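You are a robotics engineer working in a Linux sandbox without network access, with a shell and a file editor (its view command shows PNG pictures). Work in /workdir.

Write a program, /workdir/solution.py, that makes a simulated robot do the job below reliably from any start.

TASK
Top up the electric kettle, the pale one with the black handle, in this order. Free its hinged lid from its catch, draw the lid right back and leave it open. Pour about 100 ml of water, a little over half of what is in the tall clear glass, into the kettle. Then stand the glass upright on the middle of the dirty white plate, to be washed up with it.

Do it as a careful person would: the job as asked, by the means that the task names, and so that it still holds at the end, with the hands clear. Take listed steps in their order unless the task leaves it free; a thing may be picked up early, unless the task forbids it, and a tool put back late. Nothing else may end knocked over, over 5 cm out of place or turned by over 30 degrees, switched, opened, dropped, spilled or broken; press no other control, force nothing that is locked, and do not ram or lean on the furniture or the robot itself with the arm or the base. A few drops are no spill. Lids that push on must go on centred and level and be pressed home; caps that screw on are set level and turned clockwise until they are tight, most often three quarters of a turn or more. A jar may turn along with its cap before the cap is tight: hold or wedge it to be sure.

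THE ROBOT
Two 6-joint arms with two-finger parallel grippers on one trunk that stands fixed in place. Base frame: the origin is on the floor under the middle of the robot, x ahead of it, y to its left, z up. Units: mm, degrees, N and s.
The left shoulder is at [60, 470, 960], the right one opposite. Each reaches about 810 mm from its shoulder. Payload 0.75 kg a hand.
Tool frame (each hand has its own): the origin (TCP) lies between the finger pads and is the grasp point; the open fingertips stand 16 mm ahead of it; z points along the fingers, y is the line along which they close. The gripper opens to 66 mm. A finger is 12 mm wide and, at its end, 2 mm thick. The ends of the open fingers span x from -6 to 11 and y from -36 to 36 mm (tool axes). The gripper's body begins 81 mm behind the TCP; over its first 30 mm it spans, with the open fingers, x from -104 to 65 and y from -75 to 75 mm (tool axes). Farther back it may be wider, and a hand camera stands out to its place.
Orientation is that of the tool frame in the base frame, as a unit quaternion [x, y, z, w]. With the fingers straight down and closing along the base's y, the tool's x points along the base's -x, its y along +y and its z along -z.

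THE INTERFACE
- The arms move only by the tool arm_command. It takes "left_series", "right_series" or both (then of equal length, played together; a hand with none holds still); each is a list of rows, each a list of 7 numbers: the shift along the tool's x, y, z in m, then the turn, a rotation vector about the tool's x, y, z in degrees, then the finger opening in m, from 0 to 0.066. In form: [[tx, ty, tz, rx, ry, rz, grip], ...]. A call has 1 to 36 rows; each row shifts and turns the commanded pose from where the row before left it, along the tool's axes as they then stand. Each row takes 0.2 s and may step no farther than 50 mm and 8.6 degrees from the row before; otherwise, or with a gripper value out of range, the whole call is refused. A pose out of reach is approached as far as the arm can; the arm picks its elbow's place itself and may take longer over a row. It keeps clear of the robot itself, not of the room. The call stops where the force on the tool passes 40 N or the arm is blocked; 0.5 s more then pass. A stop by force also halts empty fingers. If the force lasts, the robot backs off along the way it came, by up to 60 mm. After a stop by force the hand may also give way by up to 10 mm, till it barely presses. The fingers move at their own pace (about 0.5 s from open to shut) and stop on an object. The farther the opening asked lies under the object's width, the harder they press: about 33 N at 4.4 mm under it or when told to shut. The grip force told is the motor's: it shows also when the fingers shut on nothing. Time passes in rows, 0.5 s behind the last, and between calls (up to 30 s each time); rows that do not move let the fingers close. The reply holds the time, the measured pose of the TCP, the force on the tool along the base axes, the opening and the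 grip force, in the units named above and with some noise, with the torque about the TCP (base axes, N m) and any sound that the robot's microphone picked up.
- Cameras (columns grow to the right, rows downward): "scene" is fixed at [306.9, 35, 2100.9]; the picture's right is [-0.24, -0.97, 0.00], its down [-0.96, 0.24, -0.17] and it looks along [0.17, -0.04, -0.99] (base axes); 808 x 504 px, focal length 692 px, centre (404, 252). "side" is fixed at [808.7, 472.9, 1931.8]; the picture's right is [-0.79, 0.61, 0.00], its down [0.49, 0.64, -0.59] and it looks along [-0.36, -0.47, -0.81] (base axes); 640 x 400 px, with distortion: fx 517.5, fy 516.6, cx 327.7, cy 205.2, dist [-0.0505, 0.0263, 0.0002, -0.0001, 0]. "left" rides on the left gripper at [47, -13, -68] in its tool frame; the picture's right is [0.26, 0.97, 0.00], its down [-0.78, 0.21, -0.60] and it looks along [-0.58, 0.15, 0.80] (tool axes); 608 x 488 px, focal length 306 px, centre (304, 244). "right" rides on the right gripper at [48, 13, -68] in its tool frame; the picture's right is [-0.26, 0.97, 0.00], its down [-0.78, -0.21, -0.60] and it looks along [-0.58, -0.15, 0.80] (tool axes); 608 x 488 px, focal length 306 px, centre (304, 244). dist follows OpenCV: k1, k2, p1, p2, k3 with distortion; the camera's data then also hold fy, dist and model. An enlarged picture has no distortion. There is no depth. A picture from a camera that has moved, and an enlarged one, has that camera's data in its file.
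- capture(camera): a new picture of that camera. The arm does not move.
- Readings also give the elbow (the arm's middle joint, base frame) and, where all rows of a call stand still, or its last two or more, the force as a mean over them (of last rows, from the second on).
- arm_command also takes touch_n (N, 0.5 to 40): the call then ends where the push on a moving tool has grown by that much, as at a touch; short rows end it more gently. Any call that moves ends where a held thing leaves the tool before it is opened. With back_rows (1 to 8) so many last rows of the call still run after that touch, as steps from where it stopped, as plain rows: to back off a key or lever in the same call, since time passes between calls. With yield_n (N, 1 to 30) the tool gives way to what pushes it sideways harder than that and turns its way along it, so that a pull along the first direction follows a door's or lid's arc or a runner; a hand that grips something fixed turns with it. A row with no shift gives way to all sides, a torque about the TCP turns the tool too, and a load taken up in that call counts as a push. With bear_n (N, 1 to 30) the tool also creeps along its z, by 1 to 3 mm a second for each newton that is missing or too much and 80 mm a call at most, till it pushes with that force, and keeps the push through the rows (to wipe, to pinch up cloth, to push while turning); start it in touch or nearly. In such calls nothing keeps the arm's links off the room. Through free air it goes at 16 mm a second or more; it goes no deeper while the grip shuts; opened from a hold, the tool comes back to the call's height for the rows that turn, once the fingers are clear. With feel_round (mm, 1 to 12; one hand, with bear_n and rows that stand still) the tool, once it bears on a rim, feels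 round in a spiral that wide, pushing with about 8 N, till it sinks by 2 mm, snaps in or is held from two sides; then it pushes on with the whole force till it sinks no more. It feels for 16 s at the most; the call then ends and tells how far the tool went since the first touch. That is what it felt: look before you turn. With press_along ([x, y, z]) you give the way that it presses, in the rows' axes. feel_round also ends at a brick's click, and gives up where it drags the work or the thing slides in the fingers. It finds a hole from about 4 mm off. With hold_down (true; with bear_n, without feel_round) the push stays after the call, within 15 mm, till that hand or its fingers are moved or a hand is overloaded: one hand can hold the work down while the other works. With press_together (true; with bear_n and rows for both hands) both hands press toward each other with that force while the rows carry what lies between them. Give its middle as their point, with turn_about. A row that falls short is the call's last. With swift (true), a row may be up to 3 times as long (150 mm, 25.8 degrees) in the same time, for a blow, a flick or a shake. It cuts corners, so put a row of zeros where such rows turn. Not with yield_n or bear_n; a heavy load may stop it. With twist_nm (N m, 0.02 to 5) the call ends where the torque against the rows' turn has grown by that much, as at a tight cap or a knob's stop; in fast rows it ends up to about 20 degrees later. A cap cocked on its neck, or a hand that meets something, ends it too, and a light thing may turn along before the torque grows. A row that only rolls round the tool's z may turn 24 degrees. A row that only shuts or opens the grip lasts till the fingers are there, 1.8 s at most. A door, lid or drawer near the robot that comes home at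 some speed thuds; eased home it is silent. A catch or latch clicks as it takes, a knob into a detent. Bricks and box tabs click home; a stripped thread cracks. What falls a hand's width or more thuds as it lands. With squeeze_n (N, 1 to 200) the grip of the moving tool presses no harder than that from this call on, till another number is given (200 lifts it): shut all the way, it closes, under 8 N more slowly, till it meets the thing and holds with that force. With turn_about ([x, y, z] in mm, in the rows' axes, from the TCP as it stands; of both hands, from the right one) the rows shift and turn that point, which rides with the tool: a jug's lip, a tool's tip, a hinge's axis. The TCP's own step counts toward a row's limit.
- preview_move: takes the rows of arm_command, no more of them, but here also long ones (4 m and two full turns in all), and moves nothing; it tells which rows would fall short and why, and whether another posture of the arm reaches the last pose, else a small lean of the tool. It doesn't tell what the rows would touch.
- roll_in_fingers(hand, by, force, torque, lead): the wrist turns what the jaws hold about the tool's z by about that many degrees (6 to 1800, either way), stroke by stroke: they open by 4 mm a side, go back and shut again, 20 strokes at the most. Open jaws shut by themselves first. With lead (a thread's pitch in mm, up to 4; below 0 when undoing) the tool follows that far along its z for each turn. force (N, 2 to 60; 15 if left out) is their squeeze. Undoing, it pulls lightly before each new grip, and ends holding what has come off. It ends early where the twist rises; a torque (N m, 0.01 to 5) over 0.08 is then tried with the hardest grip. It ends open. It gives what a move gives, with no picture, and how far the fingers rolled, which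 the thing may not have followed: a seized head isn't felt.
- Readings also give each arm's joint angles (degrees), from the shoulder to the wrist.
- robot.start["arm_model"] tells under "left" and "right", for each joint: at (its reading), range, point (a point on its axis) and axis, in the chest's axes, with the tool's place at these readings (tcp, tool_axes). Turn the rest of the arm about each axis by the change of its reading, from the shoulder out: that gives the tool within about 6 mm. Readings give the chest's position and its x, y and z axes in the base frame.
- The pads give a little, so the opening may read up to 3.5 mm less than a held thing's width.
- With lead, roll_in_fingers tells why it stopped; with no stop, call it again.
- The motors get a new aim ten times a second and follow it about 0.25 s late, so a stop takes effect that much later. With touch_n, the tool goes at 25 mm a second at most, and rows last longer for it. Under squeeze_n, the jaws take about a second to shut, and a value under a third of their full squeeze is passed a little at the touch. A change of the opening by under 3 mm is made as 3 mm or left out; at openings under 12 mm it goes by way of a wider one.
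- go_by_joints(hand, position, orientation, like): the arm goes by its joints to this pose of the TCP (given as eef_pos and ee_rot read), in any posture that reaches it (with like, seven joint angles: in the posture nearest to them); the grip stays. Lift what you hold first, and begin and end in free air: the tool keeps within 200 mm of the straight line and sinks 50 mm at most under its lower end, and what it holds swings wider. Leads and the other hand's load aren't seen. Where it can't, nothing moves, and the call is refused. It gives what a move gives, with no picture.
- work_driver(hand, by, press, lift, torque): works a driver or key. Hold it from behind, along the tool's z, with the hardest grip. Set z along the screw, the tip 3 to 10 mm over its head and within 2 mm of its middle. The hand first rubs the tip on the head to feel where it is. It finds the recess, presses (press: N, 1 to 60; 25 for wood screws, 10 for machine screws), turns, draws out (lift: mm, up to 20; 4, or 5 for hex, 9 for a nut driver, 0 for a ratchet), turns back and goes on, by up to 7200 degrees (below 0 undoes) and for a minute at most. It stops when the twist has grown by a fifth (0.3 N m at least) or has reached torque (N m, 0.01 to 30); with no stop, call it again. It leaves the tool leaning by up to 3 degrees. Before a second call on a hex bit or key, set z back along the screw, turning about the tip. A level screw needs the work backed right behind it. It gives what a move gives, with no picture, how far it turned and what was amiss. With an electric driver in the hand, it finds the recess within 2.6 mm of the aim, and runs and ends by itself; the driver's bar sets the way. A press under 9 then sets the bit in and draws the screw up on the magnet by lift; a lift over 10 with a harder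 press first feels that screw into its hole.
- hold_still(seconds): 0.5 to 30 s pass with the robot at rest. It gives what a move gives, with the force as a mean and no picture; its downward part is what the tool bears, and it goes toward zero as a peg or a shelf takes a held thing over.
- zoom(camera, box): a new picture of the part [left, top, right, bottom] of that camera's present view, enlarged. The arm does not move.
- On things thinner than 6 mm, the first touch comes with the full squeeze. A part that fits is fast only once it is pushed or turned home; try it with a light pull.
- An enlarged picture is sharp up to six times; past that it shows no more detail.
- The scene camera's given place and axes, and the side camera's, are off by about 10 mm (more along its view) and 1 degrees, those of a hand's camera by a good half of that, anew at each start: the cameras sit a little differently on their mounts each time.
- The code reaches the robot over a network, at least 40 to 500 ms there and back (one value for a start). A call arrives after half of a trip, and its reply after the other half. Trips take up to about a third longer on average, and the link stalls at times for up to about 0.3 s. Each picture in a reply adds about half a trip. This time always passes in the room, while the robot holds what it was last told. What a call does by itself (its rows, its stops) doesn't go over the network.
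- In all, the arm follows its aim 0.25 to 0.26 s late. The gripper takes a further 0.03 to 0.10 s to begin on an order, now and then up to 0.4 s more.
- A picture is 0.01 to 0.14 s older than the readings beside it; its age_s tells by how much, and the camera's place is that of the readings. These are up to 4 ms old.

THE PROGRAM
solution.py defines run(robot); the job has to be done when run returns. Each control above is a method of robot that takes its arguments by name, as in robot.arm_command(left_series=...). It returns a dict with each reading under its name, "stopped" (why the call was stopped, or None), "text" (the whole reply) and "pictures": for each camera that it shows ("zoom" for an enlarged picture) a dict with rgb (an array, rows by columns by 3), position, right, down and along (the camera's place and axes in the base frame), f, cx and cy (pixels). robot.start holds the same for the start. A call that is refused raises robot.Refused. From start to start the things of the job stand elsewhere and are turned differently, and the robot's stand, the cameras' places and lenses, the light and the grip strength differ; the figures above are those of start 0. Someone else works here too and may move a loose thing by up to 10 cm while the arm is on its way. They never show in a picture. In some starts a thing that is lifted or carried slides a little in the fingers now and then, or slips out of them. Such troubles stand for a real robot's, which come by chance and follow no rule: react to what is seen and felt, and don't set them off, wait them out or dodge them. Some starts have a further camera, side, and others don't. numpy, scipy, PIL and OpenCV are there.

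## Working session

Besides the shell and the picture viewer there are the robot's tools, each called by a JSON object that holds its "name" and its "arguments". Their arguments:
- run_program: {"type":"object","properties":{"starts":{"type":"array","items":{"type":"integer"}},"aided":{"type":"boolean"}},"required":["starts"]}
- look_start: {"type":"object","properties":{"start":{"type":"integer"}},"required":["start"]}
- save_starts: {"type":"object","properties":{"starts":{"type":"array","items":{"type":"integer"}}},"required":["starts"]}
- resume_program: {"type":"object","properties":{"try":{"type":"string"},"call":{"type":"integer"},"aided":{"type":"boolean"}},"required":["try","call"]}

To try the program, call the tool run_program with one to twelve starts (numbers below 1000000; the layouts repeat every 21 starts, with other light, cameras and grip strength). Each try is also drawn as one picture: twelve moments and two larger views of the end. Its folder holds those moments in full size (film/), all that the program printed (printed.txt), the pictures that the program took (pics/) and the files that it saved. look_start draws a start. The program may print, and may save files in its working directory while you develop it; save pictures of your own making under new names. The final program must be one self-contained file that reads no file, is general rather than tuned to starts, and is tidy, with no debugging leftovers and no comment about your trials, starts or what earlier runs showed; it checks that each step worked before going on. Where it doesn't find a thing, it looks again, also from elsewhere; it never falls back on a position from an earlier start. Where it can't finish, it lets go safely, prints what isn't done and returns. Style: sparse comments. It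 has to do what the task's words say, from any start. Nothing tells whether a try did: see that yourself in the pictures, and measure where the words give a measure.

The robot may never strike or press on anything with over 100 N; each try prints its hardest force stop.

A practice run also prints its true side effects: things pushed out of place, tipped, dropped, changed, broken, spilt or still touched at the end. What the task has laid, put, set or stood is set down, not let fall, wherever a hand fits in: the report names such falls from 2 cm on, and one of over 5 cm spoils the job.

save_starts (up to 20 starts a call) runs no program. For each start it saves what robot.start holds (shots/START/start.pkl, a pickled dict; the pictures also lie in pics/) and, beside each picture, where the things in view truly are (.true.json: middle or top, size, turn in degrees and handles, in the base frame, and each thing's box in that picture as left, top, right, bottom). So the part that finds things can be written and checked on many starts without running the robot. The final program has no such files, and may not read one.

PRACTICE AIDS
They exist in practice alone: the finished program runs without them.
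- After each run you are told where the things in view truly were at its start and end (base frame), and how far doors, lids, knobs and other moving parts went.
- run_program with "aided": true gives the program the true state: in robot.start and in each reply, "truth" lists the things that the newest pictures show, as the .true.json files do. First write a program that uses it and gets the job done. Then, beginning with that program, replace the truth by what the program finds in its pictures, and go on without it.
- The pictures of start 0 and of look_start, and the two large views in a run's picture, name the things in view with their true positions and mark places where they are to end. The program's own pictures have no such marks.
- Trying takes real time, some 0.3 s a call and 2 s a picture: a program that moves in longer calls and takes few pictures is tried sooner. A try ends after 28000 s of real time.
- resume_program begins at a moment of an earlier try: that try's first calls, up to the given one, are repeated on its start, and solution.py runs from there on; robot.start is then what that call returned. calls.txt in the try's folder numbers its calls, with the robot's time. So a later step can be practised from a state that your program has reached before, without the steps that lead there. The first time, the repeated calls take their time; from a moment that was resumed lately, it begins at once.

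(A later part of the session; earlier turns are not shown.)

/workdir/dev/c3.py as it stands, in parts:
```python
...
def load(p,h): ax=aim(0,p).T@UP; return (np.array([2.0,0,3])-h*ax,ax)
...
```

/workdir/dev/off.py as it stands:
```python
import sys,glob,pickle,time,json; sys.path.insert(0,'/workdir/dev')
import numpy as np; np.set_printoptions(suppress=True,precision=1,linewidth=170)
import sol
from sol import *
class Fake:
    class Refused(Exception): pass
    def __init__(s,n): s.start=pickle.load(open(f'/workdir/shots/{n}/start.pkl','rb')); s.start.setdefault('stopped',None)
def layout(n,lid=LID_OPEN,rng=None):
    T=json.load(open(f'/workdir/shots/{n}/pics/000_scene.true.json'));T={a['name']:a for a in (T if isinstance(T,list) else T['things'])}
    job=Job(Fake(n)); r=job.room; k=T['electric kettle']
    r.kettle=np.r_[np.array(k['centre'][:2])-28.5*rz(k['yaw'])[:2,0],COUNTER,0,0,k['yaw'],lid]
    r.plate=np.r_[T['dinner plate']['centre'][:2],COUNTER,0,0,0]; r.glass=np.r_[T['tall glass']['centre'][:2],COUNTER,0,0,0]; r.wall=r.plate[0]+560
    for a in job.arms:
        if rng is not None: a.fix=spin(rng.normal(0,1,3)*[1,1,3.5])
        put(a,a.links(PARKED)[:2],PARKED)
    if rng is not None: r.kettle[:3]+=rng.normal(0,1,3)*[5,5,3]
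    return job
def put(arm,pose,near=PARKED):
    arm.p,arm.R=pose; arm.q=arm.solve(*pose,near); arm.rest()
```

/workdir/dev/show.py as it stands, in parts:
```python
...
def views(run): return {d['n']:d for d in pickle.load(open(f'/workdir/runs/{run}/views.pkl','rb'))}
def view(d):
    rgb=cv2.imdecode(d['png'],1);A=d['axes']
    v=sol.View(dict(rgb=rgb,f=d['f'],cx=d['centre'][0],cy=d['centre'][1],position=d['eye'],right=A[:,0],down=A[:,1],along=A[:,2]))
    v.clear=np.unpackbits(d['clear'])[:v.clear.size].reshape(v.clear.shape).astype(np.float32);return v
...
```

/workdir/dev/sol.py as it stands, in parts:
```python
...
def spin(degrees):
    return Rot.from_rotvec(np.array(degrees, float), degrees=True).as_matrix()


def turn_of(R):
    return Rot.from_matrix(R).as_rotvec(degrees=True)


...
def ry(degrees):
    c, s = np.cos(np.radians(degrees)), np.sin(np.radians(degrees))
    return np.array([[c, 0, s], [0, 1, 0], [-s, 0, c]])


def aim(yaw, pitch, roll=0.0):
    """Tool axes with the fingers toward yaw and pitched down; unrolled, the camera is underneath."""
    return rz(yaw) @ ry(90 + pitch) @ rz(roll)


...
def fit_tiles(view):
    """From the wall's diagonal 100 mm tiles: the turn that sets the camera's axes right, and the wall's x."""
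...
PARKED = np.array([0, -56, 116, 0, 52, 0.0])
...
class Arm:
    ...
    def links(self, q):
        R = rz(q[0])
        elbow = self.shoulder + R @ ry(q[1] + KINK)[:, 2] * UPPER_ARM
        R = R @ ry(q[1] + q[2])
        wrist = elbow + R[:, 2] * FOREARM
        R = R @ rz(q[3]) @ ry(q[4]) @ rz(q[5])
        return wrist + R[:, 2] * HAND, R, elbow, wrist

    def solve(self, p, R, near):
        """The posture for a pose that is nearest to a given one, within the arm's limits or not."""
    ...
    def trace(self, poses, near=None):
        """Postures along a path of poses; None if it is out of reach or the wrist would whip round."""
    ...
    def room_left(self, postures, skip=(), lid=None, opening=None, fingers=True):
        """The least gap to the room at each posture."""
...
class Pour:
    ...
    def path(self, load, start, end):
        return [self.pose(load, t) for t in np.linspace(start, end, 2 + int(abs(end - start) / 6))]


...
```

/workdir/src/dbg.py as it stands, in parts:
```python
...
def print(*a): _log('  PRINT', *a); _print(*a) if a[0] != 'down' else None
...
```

View /workdir/pics/z.png

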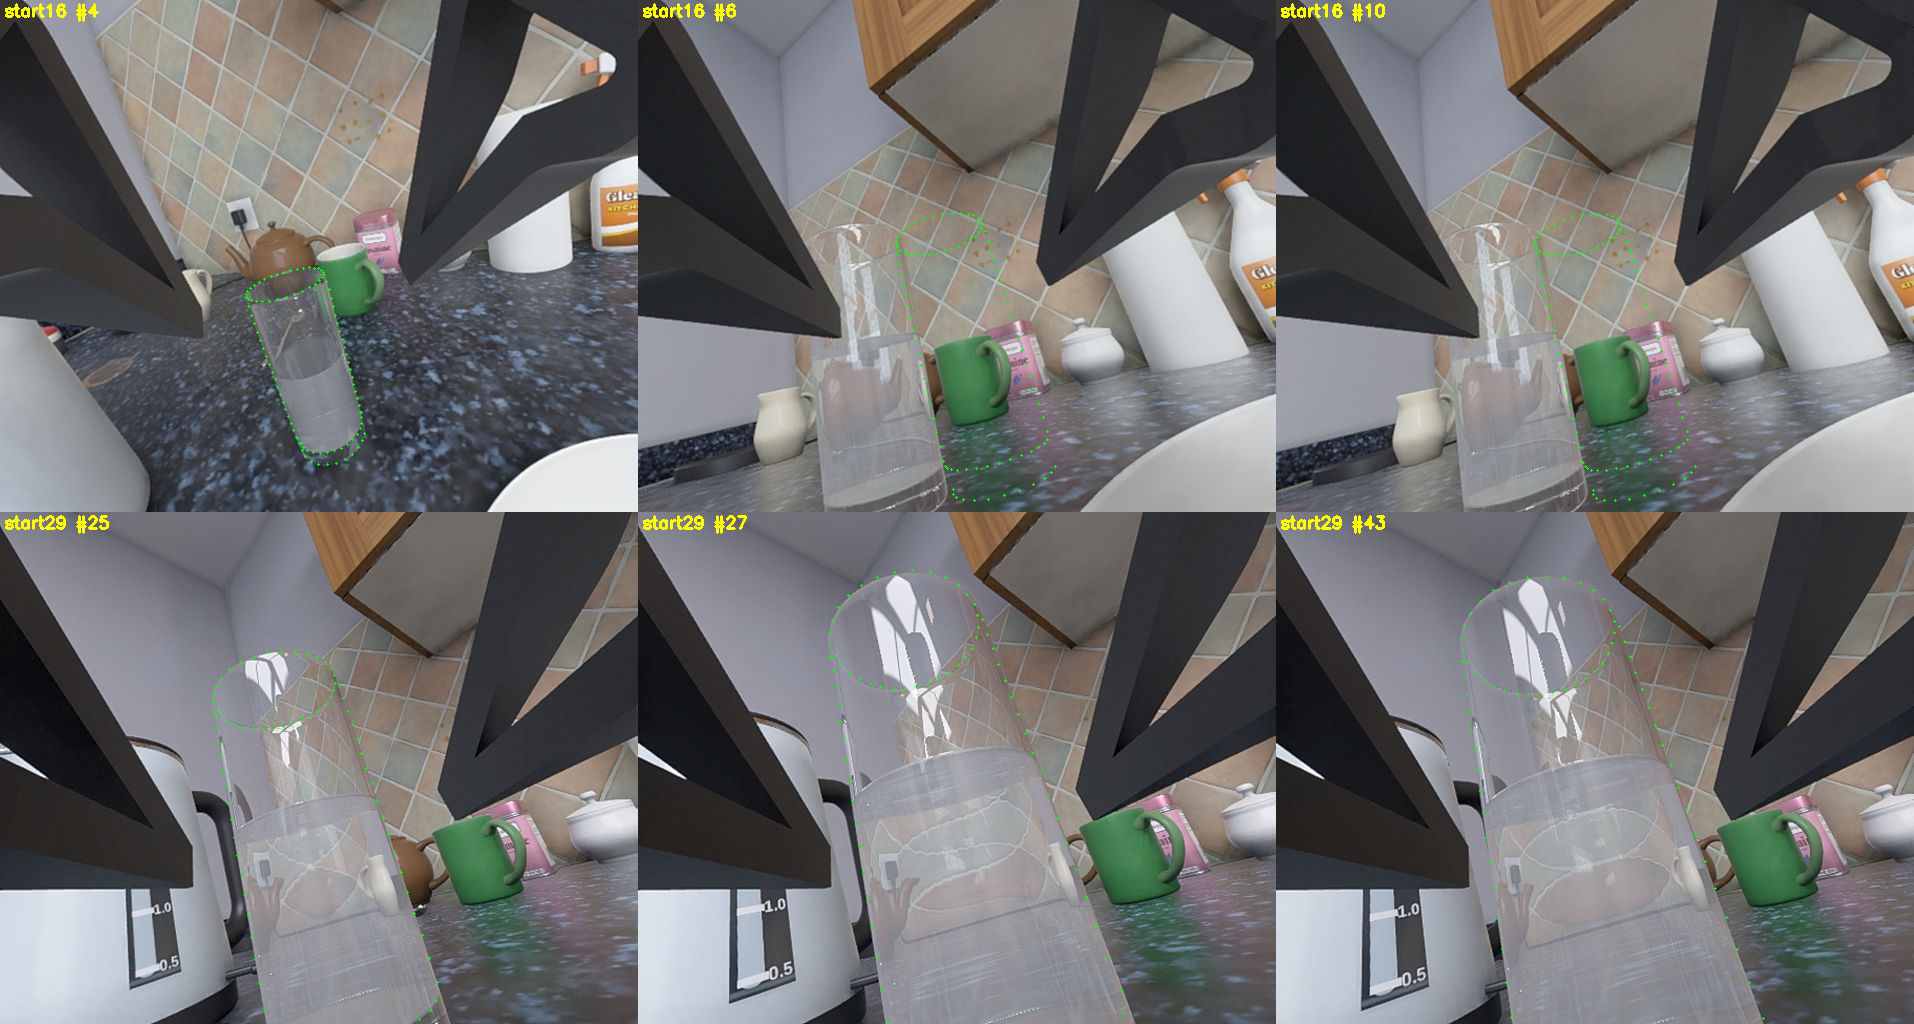

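```bash
cd /workdir; head -32 runs/019_start16/log.txt | cut -c1-170; cat > dev/t1.py <<'E'
import sys; sys.path.insert(0,'/workdir/dev')
import numpy as np, sol, show
np.set_printoptions(suppress=True,precision=1)
V=show.views(sys.argv[1])
for n in map(int,sys.argv[2:]):
    v=show.view(V[n]); t=sol.fit_tiles(v); print(n,v.eye,t and (sol.turn_of(t[0]),t[1]))
E
python3 dev/t1.py 019_start16 1 2 3 5 7 9; python3 dev/t1.py 019_start29 22 24 26 42 44 47
```

```text
  REFUSED go_by_joints it found no way there; nothing moved
  -> go_by_joints ('left', ([ -0.1, -37.7, 103.5,   0.2,  80.9,   0.1]), ([-1.8,  0.3, -1.2]))
  -> go_by_joints ('left', ([ -0.2, -55.9, 116. ,   0.5,  52.5,  -0.5]), ([-0.5,  0.7, -2.5]))
  -> go_by_joints ('left', ([ -0.2, -55.9, 116. ,   0.5,  52.5,  -0.5]), ([-0.5,  0.7, -2.5]))
  -> set_grip 29.9
  -> set_grip 66.0
  #1 look left fix [-1.4 -3.1  3.9] True
  -> calibrate ('left', ([ 47.7,  -9.9, -70.1]), ([-1.4, -3.1,  3.9]))
  REFUSED go_by_joints it found no way there; nothing moved
  -> go_by_joints ('right', ([  0.3, -37.6, 103.2,  -0.3,  81.1,   0.6]), ([-1.9, -0.1, -0.5]))
  -> go_by_joints ('right', ([  0.3, -55.9, 116. ,  -0.3,  52.5,   0.1]), ([-0.6,  0.4, -2.5]))
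  -> go_by_joints ('right', ([  0.3, -55.9, 116. ,  -0.3,  52.5,   0.1]), ([-0.6,  0.4, -2.5]))
  -> set_grip 29.9
  -> set_grip 66.0
  #2 look right fix [-3.3 -0.8  2.6] True
  -> calibrate ('right', ([ 52.6,  10. , -74.5]), ([-3.3, -0.8,  2.6]))
pick_up right
see_glass right
  -> go_by_joints ('right', ([40.3, -3.7, 93.8,  0.2, 49. ,  0.1]), ([-1.8, -1. ,  0.7]))
  #3 look right fix [-4.   0.2  3.6] True
  #4 glass_outline [530.5 -64.2 908.8   0.    0.    0. ] sharp 0.33 true=True err [-1.5  4.8 -1.2] tilt 0
grasp right 0
  -> go_by_joints ('right', ([ 40.1,   6. , 126.9,   0.8, -28.4,  -5.3]), ([ 0.2, -0.7, -0.9]))
  -> follow ('right', ([ 40.1,   6. , 127.1,   0.4, -28.6,  -5. ]), ([-1. , -0.8, -2.4]))
  #5 look right fix [-4.   0.2  3.6] False
  #6 glass_outline [543.1 -74.9 909.3   0.    0.    0. ] sharp 0.09 true=False err [11.1 -5.9 -0.7] tilt 0
  -> follow ('right', ([ 40. ,   6. , 127.2,   0.3, -28.6,  -5. ]), ([-1.2, -1.4, -3.2]))
see_glass right
  -> go_by_joints ('right', ([40.8, -3.1, 93.3, -0.1, 48.6,  0. ]), ([-0.5, -0.1,  1.6]))
  #7 look right fix [-3.9  0.2  3.6] True
  #8 glass_outline [530.6 -63.2 907.8   0.    0.    0. ] sharp 0.32 true=True err [-1.4  5.8 -2.2] tilt 0
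grasp right 0
1 [ 207.2  461.9 1227.1] (array([0., 0., 0.]), np.float64(1008.8098026111574))
2 [ 200.5 -462.6 1228.9] (array([-0.,  0.,  0.]), np.float64(1000.812875519676))
3 [ 346.7 -216.1 1134.4] (array([-0.,  0., -0.]), np.float64(1000.2727748369149))
5 [ 376.9 -199.1  965. ] (array([-1.3, -0.6, -8.3]), np.float64(991.0649572741893))
7 [ 346.4 -211.  1134. ] (array([0., 0., 0.]), np.float64(999.7434191483376))
9 [ 377.  -197.7  963.9] (array([-1.2, -0.6, -8.2]), np.float64(990.7300286759088))
22 [ 303.8 -161.1  974.8] (array([-0. ,  0. ,  0.1]), np.float64(1012.5278905644462))
24 [ 343.5 -126.7  957.5] (array([-0.,  0.,  0.]), np.float64(1013.8519661934761))
26 [ 364.3 -100.4  955. ] (array([0.1, 3.2, 8.7]), np.float64(996.8481781252269))
42 [ 366.9 -101.8  957. ] (array([ 0.1,  0. , -4.3]), np.float64(1032.9626001582246))
44 [386.6 -73.7 957.2] None
47 [ 385.6  -75.8 1002.7] None
```

```bash
cd /workdir/dev; cat > fixdata.py <<'E'
import sys,re,glob,pickle,os; sys.path.insert(0,'/workdir/dev')
import numpy as np, sol, show
from multiprocessing import Pool
def vec(s): return np.array([float(x) for x in re.findall(r'-?\d+\.?\d*',s)])
def one(run):
    out=[];q={};V=show.views(run);held=None
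    for l in open(f'/workdir/runs/{run}/log.txt'):
        m=re.search(r"-> (?:go_by_joints|follow|settle) \('(\w+)', \(\[([^\]]*)\]",l)
        if m: q[m[1]]=vec(m[2])
        m=re.search(r"#(\d+) look (\w+) fix \[([^\]]*)\] (\w+)",l)
        if m and m[2] in q:
            a=sol.Arm.__new__(sol.Arm); a.shoulder=np.zeros(3); R=a.links(q[m[2]])[1]; fix=sol.spin(vec(m[3]))
            v=show.view(V[int(m[1])]); t=sol.fit_tiles(v)
            if t is None: continue
            out.append(dict(n=int(m[1]),arm=m[2],q=q[m[2]],fix=sol.turn_of(R.T@t[0]@R@fix),ok=m[4]=='True',wall=t[1],eye=v.eye))
    return run,out
if __name__=='__main__':
    D=pickle.load(open('fixdata.pkl','rb')) if os.path.exists('fixdata.pkl') else {}
    runs=[f.split('/')[3] for f in sorted(glob.glob('/workdir/runs/*/views.pkl')) if f.split('/')[3]>='012' and f.split('/')[3] not in D]
    with Pool(2) as p: D.update(dict(p.map(one,runs)))
    pickle.dump(D,open('fixdata.pkl','wb')); print({k:len(v) for k,v in D.items()})
E
OMP_NUM_THREADS=1 python3 fixdata.py; cat > fixfit.py <<'E'
import sys,pickle; sys.path.insert(0,'/workdir/dev')
import numpy as np, sol
from scipy.optimize import least_squares
np.set_printoptions(suppress=True,precision=1,linewidth=170)
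a=sol.Arm.__new__(sol.Arm); a.shoulder=np.zeros(3)
D=pickle.load(open('fixdata.pkl','rb'))
def model(x,q): return sol.turn_of(a.links(q)[1].T@a.links(q+np.r_[x[0],0,x[1:5]])[1]@sol.spin([x[5],x[6],0]))
S={}
for run,L in D.items():
    for d in L: S.setdefault((run.split('_')[1],d['arm']),[]).append(dict(d,run=run))
for k,L in S.items():
    if len(L)<6: continue
    f=least_squares(lambda x:np.r_[np.concatenate([(model(x,d['q'])-d['fix'])/0.3 for d in L]),x/[1,1.5,3,3,3,1,1]],np.zeros(7),loss='soft_l1')
    r=np.array([model(f.x,d['q'])-d['fix'] for d in L]); F=np.array([d['fix'] for d in L])
    print(k,len(L),'x',f.x,'spread',F.std(0),'resid',r.std(0),'max',np.abs(r).max(0))
    if len(sys.argv)>1 and k[0] in sys.argv[1:]:
        for d,e in zip(L,r): print('    ',d['run'][:3],d['n'],d['q'],d['fix'],e,d['ok'],round(d['wall']))
E
python3 fixfit.py
```

```text
{'012_start10': 0, '012_start4': 0, '012_start7': 0, '012_start8': 0, '013_start3': 7, '013_start7': 7, '014_start3': 7, '014_start7': 7, '015_start3': 2, '015_start7': 2, '016_start3': 16, '016_start7': 16, '017_start1': 20, '017_start3': 14, '017_start4': 12, '017_start7': 16, '018_start3': 16, '018_start4': 25, '018_start7': 15, '019_start1': 9, '019_start16': 10, '019_start20': 9, '019_start22': 6, '019_start25': 8, '019_start29': 21, '019_start4': 8, '019_start8': 8}
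('start3', 'left') 46 x [ 0.4 -0.5 -0.1  0.6 -1.6  0.4  0.1] spread [1.6 1.6 1.7] resid [1.6 1.5 1.8] max [8.2 4.9 6.4]
('start3', 'right') 16 x [-0.6 -0.3  2.   0.6 -2.5 -0.2 -0.1] spread [0.4 0.1 0.3] resid [0.1 0.2 0.1] max [0.2 0.3 0.1]
('start7', 'left') 25 x [ 0.5 -0.  -1.8  1.8  2.1  0.3 -0.2] spread [1.2 0.2 0.1] resid [0.1 0.1 0.1] max [0.2 0.3 0.3]
('start7', 'right') 38 x [-0.5 -0.4  0.9  3.5  5.7 -0.3 -3.5] spread [3.  1.4 1.5] resid [2.8 1.4 1.5] max [7.6 6.2 6.3]
('start1', 'left') 12 x [ 0.1 -1.2  1.9  0.7 -0.7  1.5 -0. ] spread [1.4 0.8 2.7] resid [1.1 0.9 2.4] max [3.3 2.5 5.9]
('start1', 'right') 17 x [-0.2  0.3  0.9 -0.7 -2.9  0.1  0.1] spread [1.6 0.5 1.3] resid [1.5 0.5 1.3] max [6.2 1.4 5.4]
('start4', 'left') 32 x [ 0.5 -0.3 -0.6  0.3 -1.5  0.3 -0.2] spread [0.9 0.6 0.8] resid [0.8 0.7 0.9] max [2.6 1.9 3.7]
('start4', 'right') 13 x [-1.1 -0.6  3.6 -0.4  0.3 -0.2 -0.1] spread [2.6 0.3 1.3] resid [0.3 0.3 1.4] max [0.9 0.5 4.1]
('start16', 'right') 9 x [-1.4 -0.3  6.4  0.6 -1.6  0.   0.1] spread [4.1 0.5 0.6] resid [0.2 0.4 0.1] max [0.5 1.1 0.2]
('start20', 'right') 8 x [-0.4  0.1  3.   2.3  0.6 -0.2  0.2] spread [4.7 0.9 0.9] resid [5.  0.9 0.9] max [11.4  2.1  2.1]
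('start25', 'right') 7 x [ 1.8  0.1 -1.5 -0.8  5.9 -2.  -0.1] spread [3.7 3.4 1.5] resid [3.8 3.4 1.5] max [7.3 9.4 3.8]
('start29', 'right') 20 x [ 0.8 -0.3 -1.7 -1.2 -2.4  0.1 -0.2] spread [3.7 0.7 1.5] resid [3.3 0.7 1.5] max [8.8 2.5 5.5]
('start8', 'right') 7 x [ 0.7 -0.3 -1.9 -1.3 -2.1 -0.  -0.2] spread [5.8 1.2 1.4] resid [5.7 1.2 1.4] max [12.   3.2  2.8]
```

```bash
cd /workdir/dev; python3 fixfit.py start7 start16 start4 start29 start8| cut -c1-150 | grep -v "^('start[123]'"
```

```text
('start7', 'left') 25 x [ 0.5 -0.  -1.8  1.8  2.1  0.3 -0.2] spread [1.2 0.2 0.1] resid [0.1 0.1 0.1] max [0.2 0.3 0.3]
     013 1 [ -0.  -55.9 116.2  -0.1  52.2   0.3] [1.4 1.5 0.9] [-0.   0.  -0.1] True 998
     013 7 [-54.2 -16.   93.    0.2  61.   -0.1] [1.7 1.6 0.8] [-0.  -0.1  0.1] True 1003
     013 9 [-59.7  -9.9  90.    7.4  44.   -8.4] [0.9 1.5 0.8] [ 0.1  0.2 -0.3] True 997
     013 11 [-59.2  -4.2  90.6   7.2  37.7  -8.7] [0.8 1.5 0.5] [ 0.   0.2 -0.1] True 997
     014 1 [ -1.1 -55.9 116.    1.5  52.6  -1.4] [1.5 1.4 0.8] [-0.2  0.2  0. ] True 998
     014 7 [-54.2 -16.2  93.3   0.1  61.   -0. ] [1.7 1.4 1. ] [-0.   0.1 -0.1] True 1002
     014 9 [-59.7  -9.6  89.7   7.4  44.2  -8.4] [1.2 1.7 0.6] [-0.2  0.  -0.1] True 997
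     014 11 [-59.6  -3.8  90.1   8.5  37.5  -9.8] [0.8 1.7 0.4] [-0.  0. -0.] True 998
     015 1 [  0.3 -55.8 115.9  -0.8  52.8   0.9] [1.5 1.5 0.8] [-0.1 -0.   0. ] True 998
     016 1 [  0.3 -55.8 115.9  -0.8  52.8   0.9] [1.5 1.5 0.8] [-0.1 -0.   0. ] True 998
     016 7 [-53.9 -16.1  93.4  -0.1  60.7  -0. ] [1.6 1.6 0.8] [ 0.  -0.1  0.1] True 1003
     016 9 [-77.5  -6.   94.   57.7  53.4 -67.5] [-1.2  2.   0.7] [ 0.1 -0.2  0.1] False 995
     016 11 [-72.8  -1.9  94.9  57.7  43.5 -67.3] [-1.3  1.5  0.6] [ 0.1  0.1 -0.1] False 993
     016 13 [-56.1 -16.8  92.7   0.1  61.8   0.4] [1.6 1.5 0.9] [ 0.1  0.  -0. ] True 1003
     017 1 [  0.4 -55.8 115.8  -0.8  52.8   0.9] [1.4 1.5 0.8] [ 0. -0.  0.] True 998
     017 7 [-54.1 -16.3  93.6   0.3  60.5  -0.1] [1.6 1.5 0.9] [ 0.  0. -0.] True 1002
     017 9 [-77.5  -6.   94.2  57.9  53.2 -67.8] [-1.2  2.   0.8] [ 0.1 -0.2  0. ] False 994
     017 11 [-72.8  -1.9  94.8  57.5  43.6 -67. ] [-1.2  1.5  0.7] [ 0.   0.1 -0.1] False 993
     017 13 [-56.  -16.8  92.8  -0.2  61.9  -0.1] [1.6 1.6 0.8] [ 0.1 -0.1  0.1] True 1004
     017 17 [-55.8 -16.1  92.5  -0.1  62.    0.5] [1.8 1.7 0.6] [-0.1 -0.2  0.3] True 1004
     018 1 [  0.4 -55.8 115.8  -0.8  52.8   0.9] [1.4 1.5 0.8] [ 0. -0.  0.] True 998
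     018 9 [-54.  -16.1  92.9   0.1  61.2   0.1] [1.6 1.5 0.8] [ 0.1 -0.   0.1] True 1003
     018 11 [-77.4  -6.2  94.5  58.   53.  -68. ] [-1.2  2.1  0.7] [-0.  -0.3  0.1] False 994
     018 13 [-73.2  -1.1  93.6  57.9  44.9 -68.1] [-1.2  1.5  0.7] [-0.   0.2 -0.1] False 994
     018 15 [-56.  -15.6  91.5  -0.7  62.2   0.3] [1.6 1.5 0.8] [0.1 0.  0.1] True 1003
('start7', 'right') 38 x [-0.5 -0.4  0.9  3.5  5.7 -0.3 -3.5] spread [3.  1.4 1.5] resid [2.8 1.4 1.5] max [7.6 6.2 6.3]
     013 2 [  0.7 -56.2 116.3  -0.9  52.2   1. ] [-0.3 -0.7  6.5] [ 0.1  0.3 -0.1] True 1003
     013 3 [ 17.1 -47.2 111.9  -0.3  91.1   0.3] [-0.6 -0.2  6.1] [-0.  -0.2 -0. ] True 1002
     013 5 [ 46.3 -37.4 120.1   0.1  56.9  -0.1] [-0.5 -0.5  6.4] [0.1 0.1 0.1] True 1000
     014 2 [  0.8 -56.2 116.3  -0.9  52.2   1. ] [-0.2 -0.6  6.5] [ 0.   0.2 -0.1] True 1003
     014 3 [ 16.4 -47.3 111.9   0.1  91.1  -0.1] [-0.7 -0.   6.1] [ 0.  -0.4 -0. ] True 1002
     014 5 [ 46.4 -37.4 119.9   0.1  57.    0.1] [-0.5 -0.4  6.4] [ 0.1 -0.   0.1] True 1000
     015 2 [ -0.8 -55.8 115.7   1.2  52.9  -1. ] [-0.1 -0.7  6.5] [-0.2  0.3 -0.1] True 1003
     016 2 [  0.6 -55.8 115.8  -0.9  52.8   0.8] [-0.2 -0.5  6.5] [ 0.   0.1 -0.1] True 1003
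     016 3 [ 16.5 -47.4 112.    0.2  91.   -0.3] [-0.5 -0.   6.2] [-0.2 -0.4 -0.1] True 1003
     016 5 [ 46.5 -34.4 120.5  -0.1  53.3   0. ] [-0.5 -0.3  6.5] [ 0.1 -0.1  0.1] True 1001
     016 15 [ 33.3 -16.  106.6   0.   49.    0. ] [-0.2 -0.5  6.6] [-0.1  0.1  0. ] True 1003
     016 17 [ 33.4  -8.4 133.2   2.7  -5.7  -9.2] [ 0.4 -0.4  6.8] [-0.3 -0.   0. ] True 1001
     016 19 [ 33.6   2.3 124.9  -0.6  -8.2  -6.2] [ 0.4 -0.5  6.8] [-0.1  0.1  0. ] True 1002
     016 21 [ 33.5   7.  119.3  -3.   -7.8  -4. ] [ 0.4 -0.3  6.9] [ 0.  -0.1 -0.1] True 1003
     016 23 [ 33.5  13.3 110.3   1.2  -5.   -8. ] [-6.6  1.4  0.5] [ 6.7 -1.8  6.3] False 958
     016 26 [ 33.5   9.2 106.    4.9   3.8 -11.9] [-5.8  2.5  6.8] [ 5.5 -3.   0. ] False 1094
     016 29 [103.7   4.6  79.8 -58.2  73.6  67.7] [ 9.2 -4.8  6.3] [-6.1  3.2  0.1] False 945
     016 32 [103.7   4.6  79.8 -58.2  73.6  67.7] [-3.3  1.8  6.4] [ 6.5 -3.5 -0.1] False 1007
     017 2 [  0.3 -55.8 115.9  -0.4  52.6   0.2] [-0.3 -0.8  6.5] [ 0.1  0.4 -0.1] True 1003
     017 3 [ 16.9 -47.4 112.   -0.2  91.    0.1] [-0.7 -0.2  6.1] [ 0.  -0.2 -0. ] True 1002
     017 5 [ 46.4 -34.2 120.2   0.1  53.6  -0.2] [-0.4 -0.6  6.5] [0.  0.2 0.1] True 1000
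     017 19 [ 33.2 -16.1 106.6   0.2  48.8  -0.2] [-0.2 -0.6  6.7] [-0.1  0.2 -0.1] True 1002
     017 21 [ 33.3  -9.7 133.9  -1.   -4.9  -5.6] [ 0.4 -0.7  6.8] [-0.1  0.3  0. ] True 1001
     017 23 [ 33.8   1.  125.6   2.4  -7.7  -9.2] [ 0.5 -0.5  6.9] [-0.4  0.1 -0.1] True 1005
     017 25 [ 33.8   6.6 119.2   1.1  -7.3  -7.9] [ 0.5 -0.7  6.7] [-0.3  0.3  0.1] True 1001
     017 27 [ 33.5  12.1 111.3   1.   -4.9  -7.4] [-6.2  1.7  2.9] [ 6.3 -2.1  3.9] True 979
     017 30 [ 33.5   7.9 106.8   1.3   4.7  -7.8] [-7.7 -0.2  4.3] [ 7.6 -0.2  2.5] True 964
     017 33 [ 84.9   8.3  92.5 -55.4  39.7  63. ] [-3.4  4.3  9.7] [ 6.6 -6.2 -2.9] False 1248
     018 2 [  0.8 -56.  115.9  -1.1  52.5   1. ] [-0.2 -0.6  6.5] [ 0.   0.2 -0.1] True 1003
     018 4 [ 16.9 -47.2 111.8  -0.1  91.3   0. ] [-0.6 -0.2  6.2] [-0.1 -0.2 -0.1] True 1002
     018 7 [ 46.5 -34.1 120.1  -0.1  53.7   0.1] [-0.5 -0.5  6.5] [0.1 0.1 0.1] True 1000
     018 17 [ 33.5 -16.1 106.3  -0.3  49.1   0.2] [-0.2 -0.5  6.6] [-0.1  0.1  0. ] True 1003
     018 19 [ 33.3  -5.9 141.6  -0.1 -30.8  -6.8] [ 0.7 -0.4  6.7] [-0.1  0.  -0.1] True 1002
     018 21 [ 33.8   4.7 132.8   0.2 -32.6  -6.7] [ 0.6 -0.4  6.7] [ 0.1  0.  -0.1] True 1002
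     018 23 [ 33.6  10.1 126.   -0.7 -31.6  -6.1] [ 0.6 -0.4  6.7] [ 0.1  0.  -0.1] True 1002
     018 25 [ 33.7  14.9 118.4  -0.3 -28.7  -6.4] [2.6 0.  7.2] [-2.  -0.4 -0.6] True 1027
     018 28 [ 33.6   9.1 114.8   0.8 -17.8  -6.7] [ 0.6 -0.8  6.5] [-0.2  0.4  0.2] True 1001
     018 31 [ 87.9  26.1  76.8 -79.8  50.9  88.1] [ 6.6 -3.6  1.7] [-2.8  0.5  4.9] False 834
('start4', 'left') 32 x [ 0.5 -0.3 -0.6  0.3 -1.5  0.3 -0.2] spread [0.9 0.6 0.8] resid [0.8 0.7 0.9] max [2.6 1.9 3.7]
     017 1 [ -0.9 -55.9 116.    1.3  52.7  -0.9] [ 0.5 -0.1 -2.5] [-0.2  0.   0.4] True 1001
     017 7 [-47.5 -20.1  96.7   0.2  61.5  -0.2] [ 0.6  0.  -2.2] [-0.1 -0.1  0. ] True 1001
     017 9 [-40.9  -6.8  78.6  -8.6  69.7 -74.5] [ 0.5 -0.4 -1.5] [-0.1  0.5 -0.6] True 1005
     017 11 [-41.4  -3.8  84.8  -9.2  61.1 -74.2] [ 0.5 -0.4 -1.6] [-0.1  0.4 -0.6] True 1003
     017 13 [-46.6 -22.5  98.5  -0.1  61.4  -0.4] [ 0.5 -0.1 -2.2] [-0. -0.  0.] True 1001
     017 15 [-70.3  22.2  59.3  22.7  64.  -35.6] [ 0.1  0.3 -2.3] [ 0.2 -0.1  0. ] True 1000
     017 17 [-68.5  21.8  91.2  72.8  23.3 -81.7] [-0.7 -0.3 -2.3] [ 0.3  0.2 -0.1] True 997
     017 19 [-66.8  31.4  78.4  64.9  23.  -72.7] [ 0.9  1.2 -2.1] [-1.3 -1.2 -0.3] True 973
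     017 21 [-65.5  38.   67.5  55.8  24.9 -62.8] [-2.5 -1.9 -2.1] [ 2.2  1.8 -0.3] False 1013
     018 1 [ -1.  -55.9 116.    1.4  52.7  -1. ] [ 0.5  0.  -2.4] [-0.2 -0.1  0.3] True 1001
     018 9 [-47.6 -24.4 100.6   0.1  61.6   0.1] [ 0.5 -0.2 -2.1] [-0.   0.1 -0.1] True 1001
     018 11 [-40.6  -7.   78.9  -9.   69.4 -73.9] [ 0.6 -0.4 -1.6] [-0.2  0.4 -0.5] True 1005
     018 13 [-41.4  -3.6  84.6  -9.3  61.2 -74.1] [ 0.7 -0.7 -1.7] [-0.3  0.8 -0.5] True 1004
     018 15 [-46.2 -22.8  99.2  -0.3  61.1  -0.2] [ 0.5 -0.1 -2.1] [ 0.   0.  -0.1] True 1001
     018 17 [-70.3  22.3  59.1  22.5  64.  -35.6] [ 0.1  0.2 -2.2] [ 0.2 -0.  -0. ] True 1000
     018 19 [ -69.4   23.4   98.7  121.7   29.6 -129.8] [-0.8 -0.2 -2.3] [ 0.1 -0.1  0.1] True 999
     018 21 [ -67.9   32.2   86.8  117.3   27.7 -124.8] [-1.  -0.4 -2.3] [0.4 0.  0. ] True 999
     018 23 [ -66.6   37.9   77.1  110.    25.5 -116.5] [-0.8 -0.1 -2.5] [ 0.2 -0.2  0.2] True 999
     018 25 [ -65.4   44.5   64.9   98.9   24.1 -104. ] [-1.  -1.3 -1.6] [ 0.4  1.1 -0.7] True 995
     018 28 [-65.4  44.5  60.3  80.4  23.8 -84.5] [-0.1  1.3 -3.6] [-0.4 -1.4  1.2] True 999
     018 31 [-71.4  44.2  62.   84.   38.7 -91.4] [-0.6 -0.2 -2.2] [ 0.1  0.3 -0.1] True 998
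     018 34 [-71.7  43.8  61.   81.1  39.3 -89.4] [ 1.7 -0.4 -4.9] [-2.2  0.4  2.6] True 942
     018 37 [-71.4  43.1  61.2  82.7  39.3 -90.8] [-0.4  0.9 -2.8] [-0.1 -0.9  0.5] True 999
     018 40 [-73.6  16.9  66.3  23.4  62.6 -37.2] [ 0.1  0.2 -2.2] [ 0.2 -0.  -0.1] True 1001
     018 42 [ -78.4   24.4   96.8  103.1   43.2 -118.4] [-0.7  0.2 -2.4] [ 0.  -0.4  0.1] True 999
     018 44 [ -75.7   32.9   85.7  101.9   41.5 -116. ] [-0.7  0.  -2.3] [ 0.1 -0.2  0. ] True 997
     018 46 [ -73.6   37.8   77.1   98.1   39.9 -110.6] [-0.6 -0.1 -2.2] [-0.  -0.1 -0.1] True 996
     018 48 [ -71.4   44.    65.3   91.6   38.9 -101.9] [-0.7  0.1 -2.3] [ 0.1 -0.2  0. ] True 998
     018 51 [-71.4  41.4  61.7  82.9  39.  -90.9] [-0.5  0.1 -2.4] [-0.  -0.1  0.1] True 998
     018 54 [ -9.5   9.8 101.5 -85.7  58.5 109.5] [ 2.5  1.  -5.4] [-2.6 -1.9  3.7] False 978
     018 57 [-28.2  -2.8  94.9 -26.8  34.7  96.4] [-0.3 -1.  -2. ] [ 0.4  0.8 -0.2] True 996
     019 1 [ -0.5 -55.8 115.8   0.6  52.9  -0.6] [ 0.5  0.  -2.4] [-0.2 -0.1  0.3] True 1001
('start4', 'right') 13 x [-1.1 -0.6  3.6 -0.4  0.3 -0.2 -0.1] spread [2.6 0.3 1.3] resid [0.3 0.3 1.4] max [0.9 0.5 4.1]
     017 2 [ -0.4 -55.8 115.6   0.2  53.1  -0.4] [-2.  -1.6  2.9] [-0.1  0.5 -0.1] True 1004
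     017 3 [ 16.8 -42.7 109.    0.5  89.6  -0.3] [-3.4 -0.9  1.2] [ 0.1 -0.2  0. ] True 1004
     017 5 [ 45.6 -26.9 114.8  -0.1  51.8  -0.1] [-2.5 -1.   3.2] [ 0.2 -0.1  0.1] True 1002
     018 2 [  0.4 -56.  115.9  -0.8  52.5   0.5] [-1.9 -1.5  2.9] [-0.2  0.4 -0.1] True 1004
     018 4 [ 16.6 -42.7 108.9   0.5  89.6  -0.5] [-3.4 -1.   1.2] [ 0.1 -0.1  0. ] True 1004
     018 7 [ 45.6 -27.  114.9   0.   51.6   0.1] [-2.5 -0.9  3.2] [ 0.2 -0.2  0.1] True 1002
     019 2 [  0.6 -55.9 115.9  -1.3  52.6   0.9] [-1.9 -1.5  3. ] [-0.2  0.5 -0.2] True 1004
     019 3 [ 40.5 -28.  115.6   0.4  51.4  -0.4] [-2.4 -1.1  3.2] [ 0.1 -0.   0.1] True 1003
     019 5 [ 40.  -14.8 150.8   0.6 -30.3  -4.2] [ 2.6 -0.8  3.8] [ 0.  -0.1 -0.2] False 1000
     019 7 [ 43.5  -2.9 142.8   0.9 -34.1  -4.7] [ 2.6 -0.6  3.7] [ 0.3 -0.2 -0.2] False 999
     019 9 [ 43.1   3.4 136.2   0.3 -34.1  -4. ] [ 2.7 -0.4  3.9] [ 0.2 -0.5 -0.4] False 1002
     019 14 [ 43.    1.7 125.8  -0.7 -22.   -3.5] [ 3.1 -1.2 -0.2] [-0.9  0.3  4.1] False 1006
     019 17 [ 43.    1.7 125.8  -0.7 -22.   -3.5] [ 2.5 -1.3  0.6] [-0.3  0.3  3.3] False 998
('start16', 'right') 9 x [-1.4 -0.3  6.4  0.6 -1.6  0.   0.1] spread [4.1 0.5 0.6] resid [0.2 0.4 0.1] max [0.5 1.1 0.2]
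     019 2 [  0.3 -55.9 116.   -0.3  52.5   0.1] [-3.3 -0.8  2.6] [-0.5  1.1  0.2] True 1001
     019 3 [40.3 -3.7 93.8  0.2 49.   0.1] [-4.   0.2  3.6] [ 0.1  0.1 -0. ] True 1000
     019 5 [ 40.1   6.  127.1   0.4 -28.6  -5. ] [4.4 0.9 4.4] [-0.1 -0.1 -0. ] False 991
     019 7 [40.8 -3.1 93.3 -0.1 48.6  0. ] [-3.9  0.2  3.6] [ 0.   0.1 -0. ] True 1000
     019 9 [ 40.1   6.3 127.1   0.1 -29.2  -4.6] [4.4 0.8 4.4] [ 0.  -0.1 -0. ] False 991
     019 11 [40.9 -3.1 93.7 -0.6 48.1  0.3] [-3.9  0.3  3.6] [0.1 0.  0. ] True 1000
     019 13 [ 40.1   6.3 127.   -0.2 -29.1  -4.5] [4.4 0.9 4.4] [-0.  -0.1 -0.1] False 991
     019 15 [40.9 -2.9 93.3 -0.6 48.5  0.7] [-3.9  0.3  3.6] [0. 0. 0.] True 1000
     019 17 [ 40.1   6.3 127.2   0.  -29.4  -4.7] [4.3 0.9 4.3] [ 0.1 -0.1 -0. ] False 990
('start20', 'right') 8 x [-0.4  0.1  3.   2.3  0.6 -0.2  0.2] spread [4.7 0.9 0.9] resid [5.  0.9 0.9] max [11.4  2.1  2.1]
('start25', 'right') 7 x [ 1.8  0.1 -1.5 -0.8  5.9 -2.  -0.1] spread [3.7 3.4 1.5] resid [3.8 3.4 1.5] max [7.3 9.4 3.8]
('start29', 'right') 20 x [ 0.8 -0.3 -1.7 -1.2 -2.4  0.1 -0.2] spread [3.7 0.7 1.5] resid [3.3 0.7 1.5] max [8.8 2.5 5.5]
     019 2 [ -1.1 -56.  116.2   1.5  52.3  -1.3] [ 0.8 -2.1 -3.5] [-0.1  0.4 -0.2] True 1006
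     019 3 [ 50.9 -13.7 104.    0.2  49.   -0.2] [ 0.8 -1.7 -4.1] [0. 0. 0.] True 1002
     019 5 [ 50.6  -0.6 134.4  -0.4 -27.6   4.6] [-1.6 -1.6 -4.1] [ 0.1 -0.   0. ] True 1012
     019 7 [ 49.7  10.  124.2   0.3 -28.1   3.5] [-1.  -1.5 -3.8] [-0.6 -0.1 -0.2] True 1017
     019 9 [ 49.7  15.2 117.   -0.5 -26.5   4.1] [-9.7 -2.4 -6.6] [8.2 0.8 2.6] False 940
     019 14 [ 49.7  14.7 104.7   0.1 -14.5   3.4] [-4.9 -1.5 -5.1] [ 3.7 -0.1  1. ] False 977
     019 17 [49.9 11.9 98.5  0.3 -4.6  2.9] [-6.2 -1.  -6. ] [ 5.3 -0.7  1.8] False 948
     019 20 [ 49.6 -13.4 104.3   0.9  47.8  -0.9] [ 0.8 -1.7 -4.2] [-0.   0.   0.1] True 1002
     019 22 [ 50.3  -1.3 135.4  -0.1 -27.7   4.4] [-1.4 -1.6 -4.1] [-0.2 -0.   0. ] True 1013
     019 24 [ 49.2   9.3 125.8  -0.4 -29.1   4.2] [-1.4 -1.5 -3.9] [-0.2 -0.1 -0.1] True 1014
     019 26 [ 49.5  14.5 118.6   0.5 -27.5   3.6] [-10.4   0.9  -3.7] [ 8.8 -2.5 -0.3] False 997
     019 28 [ 49.5 -14.9 105.8   0.5  47.7  -0.5] [ 0.8 -1.8 -4.2] [0.  0.1 0.1] True 1003
     019 30 [ 50.2  -1.5 135.4  -0.6 -27.5   4.8] [-1.2 -1.7 -4.2] [-0.3  0.1  0.1] True 1013
     019 32 [ 49.1   9.  125.8  -0.3 -28.9   4.2] [-0.8 -1.6 -3.8] [-0.8 -0.  -0.2] True 1016
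     019 34 [ 49.2  14.4 118.4  -0.4 -27.1   3.7] [-8.8 -2.8 -5.4] [7.2 1.2 1.4] False 969
     019 36 [ 49.2 -14.8 105.7   0.7  47.8  -0.8] [ 0.9 -1.7 -4. ] [-0.1  0.  -0.1] True 1002
     019 38 [ 50.5  -1.4 135.6  -0.3 -28.    4.4] [-1.3 -1.7 -4.1] [-0.3  0.1  0.1] True 1012
     019 40 [ 49.1   9.2 125.3  -0.7 -28.5   4.5] [-1.4 -1.6 -4. ] [-0.1 -0.  -0. ] True 1014
     019 42 [ 49.   14.3 118.3  -0.7 -27.    4.5] [ 2.7 -1.8 -2.8] [-4.3  0.2 -1.2] False 1033
     019 50 [ 49.4  14.  107.5  -0.4 -15.1   4.1] [-2.6 -0.6  1.3] [ 1.4 -1.1 -5.5] False 1286
('start8', 'right') 7 x [ 0.7 -0.3 -1.9 -1.3 -2.1 -0.  -0.2] spread [5.8 1.2 1.4] resid [5.7 1.2 1.4] max [12.   3.2  2.8]
     019 2 [ -0.5 -55.9 116.    0.7  52.5  -0.9] [ 0.8 -1.9 -3.5] [ 0.1  0.1 -0.1] True 1006
     019 3 [ 51.1 -10.3 101.4  -0.2  48.4   0.1] [ 1.  -1.8 -4. ] [-0.1 -0.1  0.1] True 1002
     019 5 [ 50.6  -1.  134.6  -0.1 -27.4   4.3] [-1.6 -1.5 -3.9] [-0.1 -0.2 -0.1] False 1010
     019 7 [ 49.3  10.2 124.   -0.3 -28.3   4.7] [-1.5 -1.5 -3.9] [-0.3 -0.2 -0.1] True 1012
     019 9 [ 49.6  15.4 117.2  -0.2 -27.1   3.9] [-2.8 -1.6 -4.3] [ 1.1 -0.2  0.3] False 1006
     019 14 [ 49.9  15.4 105.8   1.2 -14.6   2.4] [10.7 -5.  -1.3] [-12.    3.2  -2.8] False 1029
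     019 17 [ 49.9  15.4 105.8   1.2 -14.6   2.4] [-10.5  -2.3  -6.6] [9.2 0.4 2.5] True 982
```

```bash
cd /workdir/dev; cat > calsim.py <<'E'
from off import *
job=layout(0); a=job.right; job.room.kettle=job.room.glass=job.room.plate=None
def f(x,q): return turn_of(a.links(q)[1].T@a.links(q+np.r_[x[0],0,x[1:5]])[1]@spin([x[5],x[6],0]))
def J(q,m=1): return np.stack([f(e*0.1,q)*10 for e in np.eye(7)],1)*[1,1,1,1,1,m,m]
def post(q2,q3,roll,yaw=0,dip=0):
    base=np.array([0,q2,q3,0,0,0.]); w=a.links(base)[3]
    R=aim(yaw,dip,roll)@ry(35.6)
    return a.solve(w+R[:,2]*200,R,PARKED)
work=[np.array(q,float) for q in ([33,10,126,0,-30,0],[40,-16,106,0,49,0],[88,26,77,-80,51,88],[-28,-3,95,-27,35,96],[-70,24,98,120,30,-130],[-41,-7,79,-9,69,-74])]
for name,S in dict(three=[(-56,116,0,0,-14),(-56,116,80),(-56,116,-80)],four=[(-56,116,0,0,-14),(-56,116,80),(-56,116,-80),(-50,85,0)],
   five=[(-56,116,0,0,-14),(-50,130,90),(-50,130,-90),(-50,85,0),(-56,116,150)],four2=[(-56,116,0,0,-14),(-50,130,100),(-50,130,-100),(-50,85,0)]).items():
    qs=[post(*s) for s in S]; A=np.concatenate([J(q) for q in qs])/0.2
    C=np.linalg.inv(A.T@A+np.diag(1/np.array([1,1.5,3,3,3,.4,.4])**2))
    print(name,np.sqrt(np.diag(C))*10,[round(float(np.sqrt(np.trace(J(q,0)@C@J(q,0).T))),2) for q in work])
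    for q,g in zip(qs,a.room_left(qs)): print('    ',q,a.links(q)[0],round(g))
E
python3 calsim.py; grep -n "fix" ../src/*.py | cut -c1-170
```

```text
three [3.4 2.1 6.7 3.1 5.1 3.1 2.2] [0.71, 0.44, 0.73, 0.42, 0.77, 0.51]
     [  0.  -56.  116.    0.   51.6   0. ] [ 290.6 -470.  1253.8] 71
     [  0.  -56.  116.   49.2  49.2  40.6] [ 267.3 -355.3 1307.2] 94
     [  0.  -56.  116.  -49.2  49.2 -40.6] [ 267.3 -584.7 1307.2] 94
four [1.5 1.9 1.5 2.1 1.2 1.2 1.1] [0.26, 0.21, 0.34, 0.23, 0.41, 0.21]
     [  0.  -56.  116.    0.   51.6   0. ] [ 290.6 -470.  1253.8] 71
     [  0.  -56.  116.   49.2  49.2  40.6] [ 267.3 -355.3 1307.2] 94
     [  0.  -56.  116.  -49.2  49.2 -40.6] [ 267.3 -584.7 1307.2] 94
     [ 180.   -45.5   85.     0.  -165.1 -180. ] [ 203.4 -470.  1328.1] 24
five [1.1 1.2 1.3 1.3 1.1 1.1 1. ] [0.21, 0.19, 0.23, 0.18, 0.28, 0.19]
     [  0.  -56.  116.    0.   51.6   0. ] [ 290.6 -470.  1253.8] 71
     [  0.  -50.  130.   76.4  36.8  16.9] [ 326.8 -353.6 1250.8] 29
     [  0.  -50.  130.  -76.4  36.8 -16.9] [ 326.8 -586.4 1250.8] 29
     [ 180.   -45.5   85.     0.  -165.1 -180. ] [ 203.4 -470.  1328.1] 24
     [   0.   -56.   116.   -84.1  -17.  -121.3] [ 267.3 -411.8 1428.3] 120
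four2 [1.2 1.3 1.4 1.5 1.1 1.2 1.2] [0.23, 0.21, 0.27, 0.21, 0.3, 0.21]
     [  0.  -56.  116.    0.   51.6   0. ] [ 290.6 -470.  1253.8] 71
     [  0.  -50.  130.   85.8  35.1  17.3] [ 326.8 -355.3 1271. ] 39
     [  0.  -50.  130.  -85.8  35.1 -17.3] [ 326.8 -584.7 1271. ] 39
     [ 180.   -45.5   85.     0.  -165.1 -180. ] [ 203.4 -470.  1328.1] 24
../src/b_see.py:271:    """Correlation of the fine detail in two pictures of a fixed camera, within the outline of points."""
../src/c_arm.py:93:        self.fix = np.eye(3)    # the tool's true axes in those that are read
../src/c_arm.py:165:        return float(np.degrees(np.arccos((self.R @ self.fix @ self.load[1])[2].clip(-1, 1))))
../src/c_arm.py:188:        hand = p[:, None] + balls[:, :3] @ (R @ self.fix).transpose(0, 2, 1)
../src/c_arm.py:326:            view.hide(self.p + finger @ (self.R @ self.fix).T)
../src/c_arm.py:329:            view.hide(self.p + self.glass_points() @ (self.R @ self.fix).T)
../src/c_arm.py:334:            self.fix = self.R.T @ tiles[0] @ self.R @ self.fix
../src/c_arm.py:342:        R = self.R @ self.fix
../src/c_arm.py:362:        a = self.fix @ axis
../src/d_job.py:8:    return [(kettle[:3] - sink * lid + F @ (at - R @ point), F @ R @ arm.fix.T) for at, R, point, lid in path]
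../src/d_job.py:71:        R = arm.upright(p, load[1], swerve)[1] @ arm.fix
../src/d_job.py:102:        return lip - tip @ (GLASS_TOP * UP + 30 * d) - R @ foot, R @ self.arm.fix.T
../src/dbg.py:46:_wrap(Arm, 'calibrate', lambda s, r: (s.name, s.mount[0], turn_of(s.fix)))
../src/dbg.py:69:    v = _look(self, **k); _log(f'  #{_keep(v, "look", np.zeros(6))} look {self.name} fix {turn_of(self.fix)} {v.true}'); return v
../src/dbg.py:91:            _REC.append(dict(arm=self.name, sent=self.sent, q=self.q.copy(), p=self.p, R=self.R, load=self.load, n=len(part), force=_LAST[0][self.name + 
../src/e_run.py:191:        R = arm.R @ arm.fix
```

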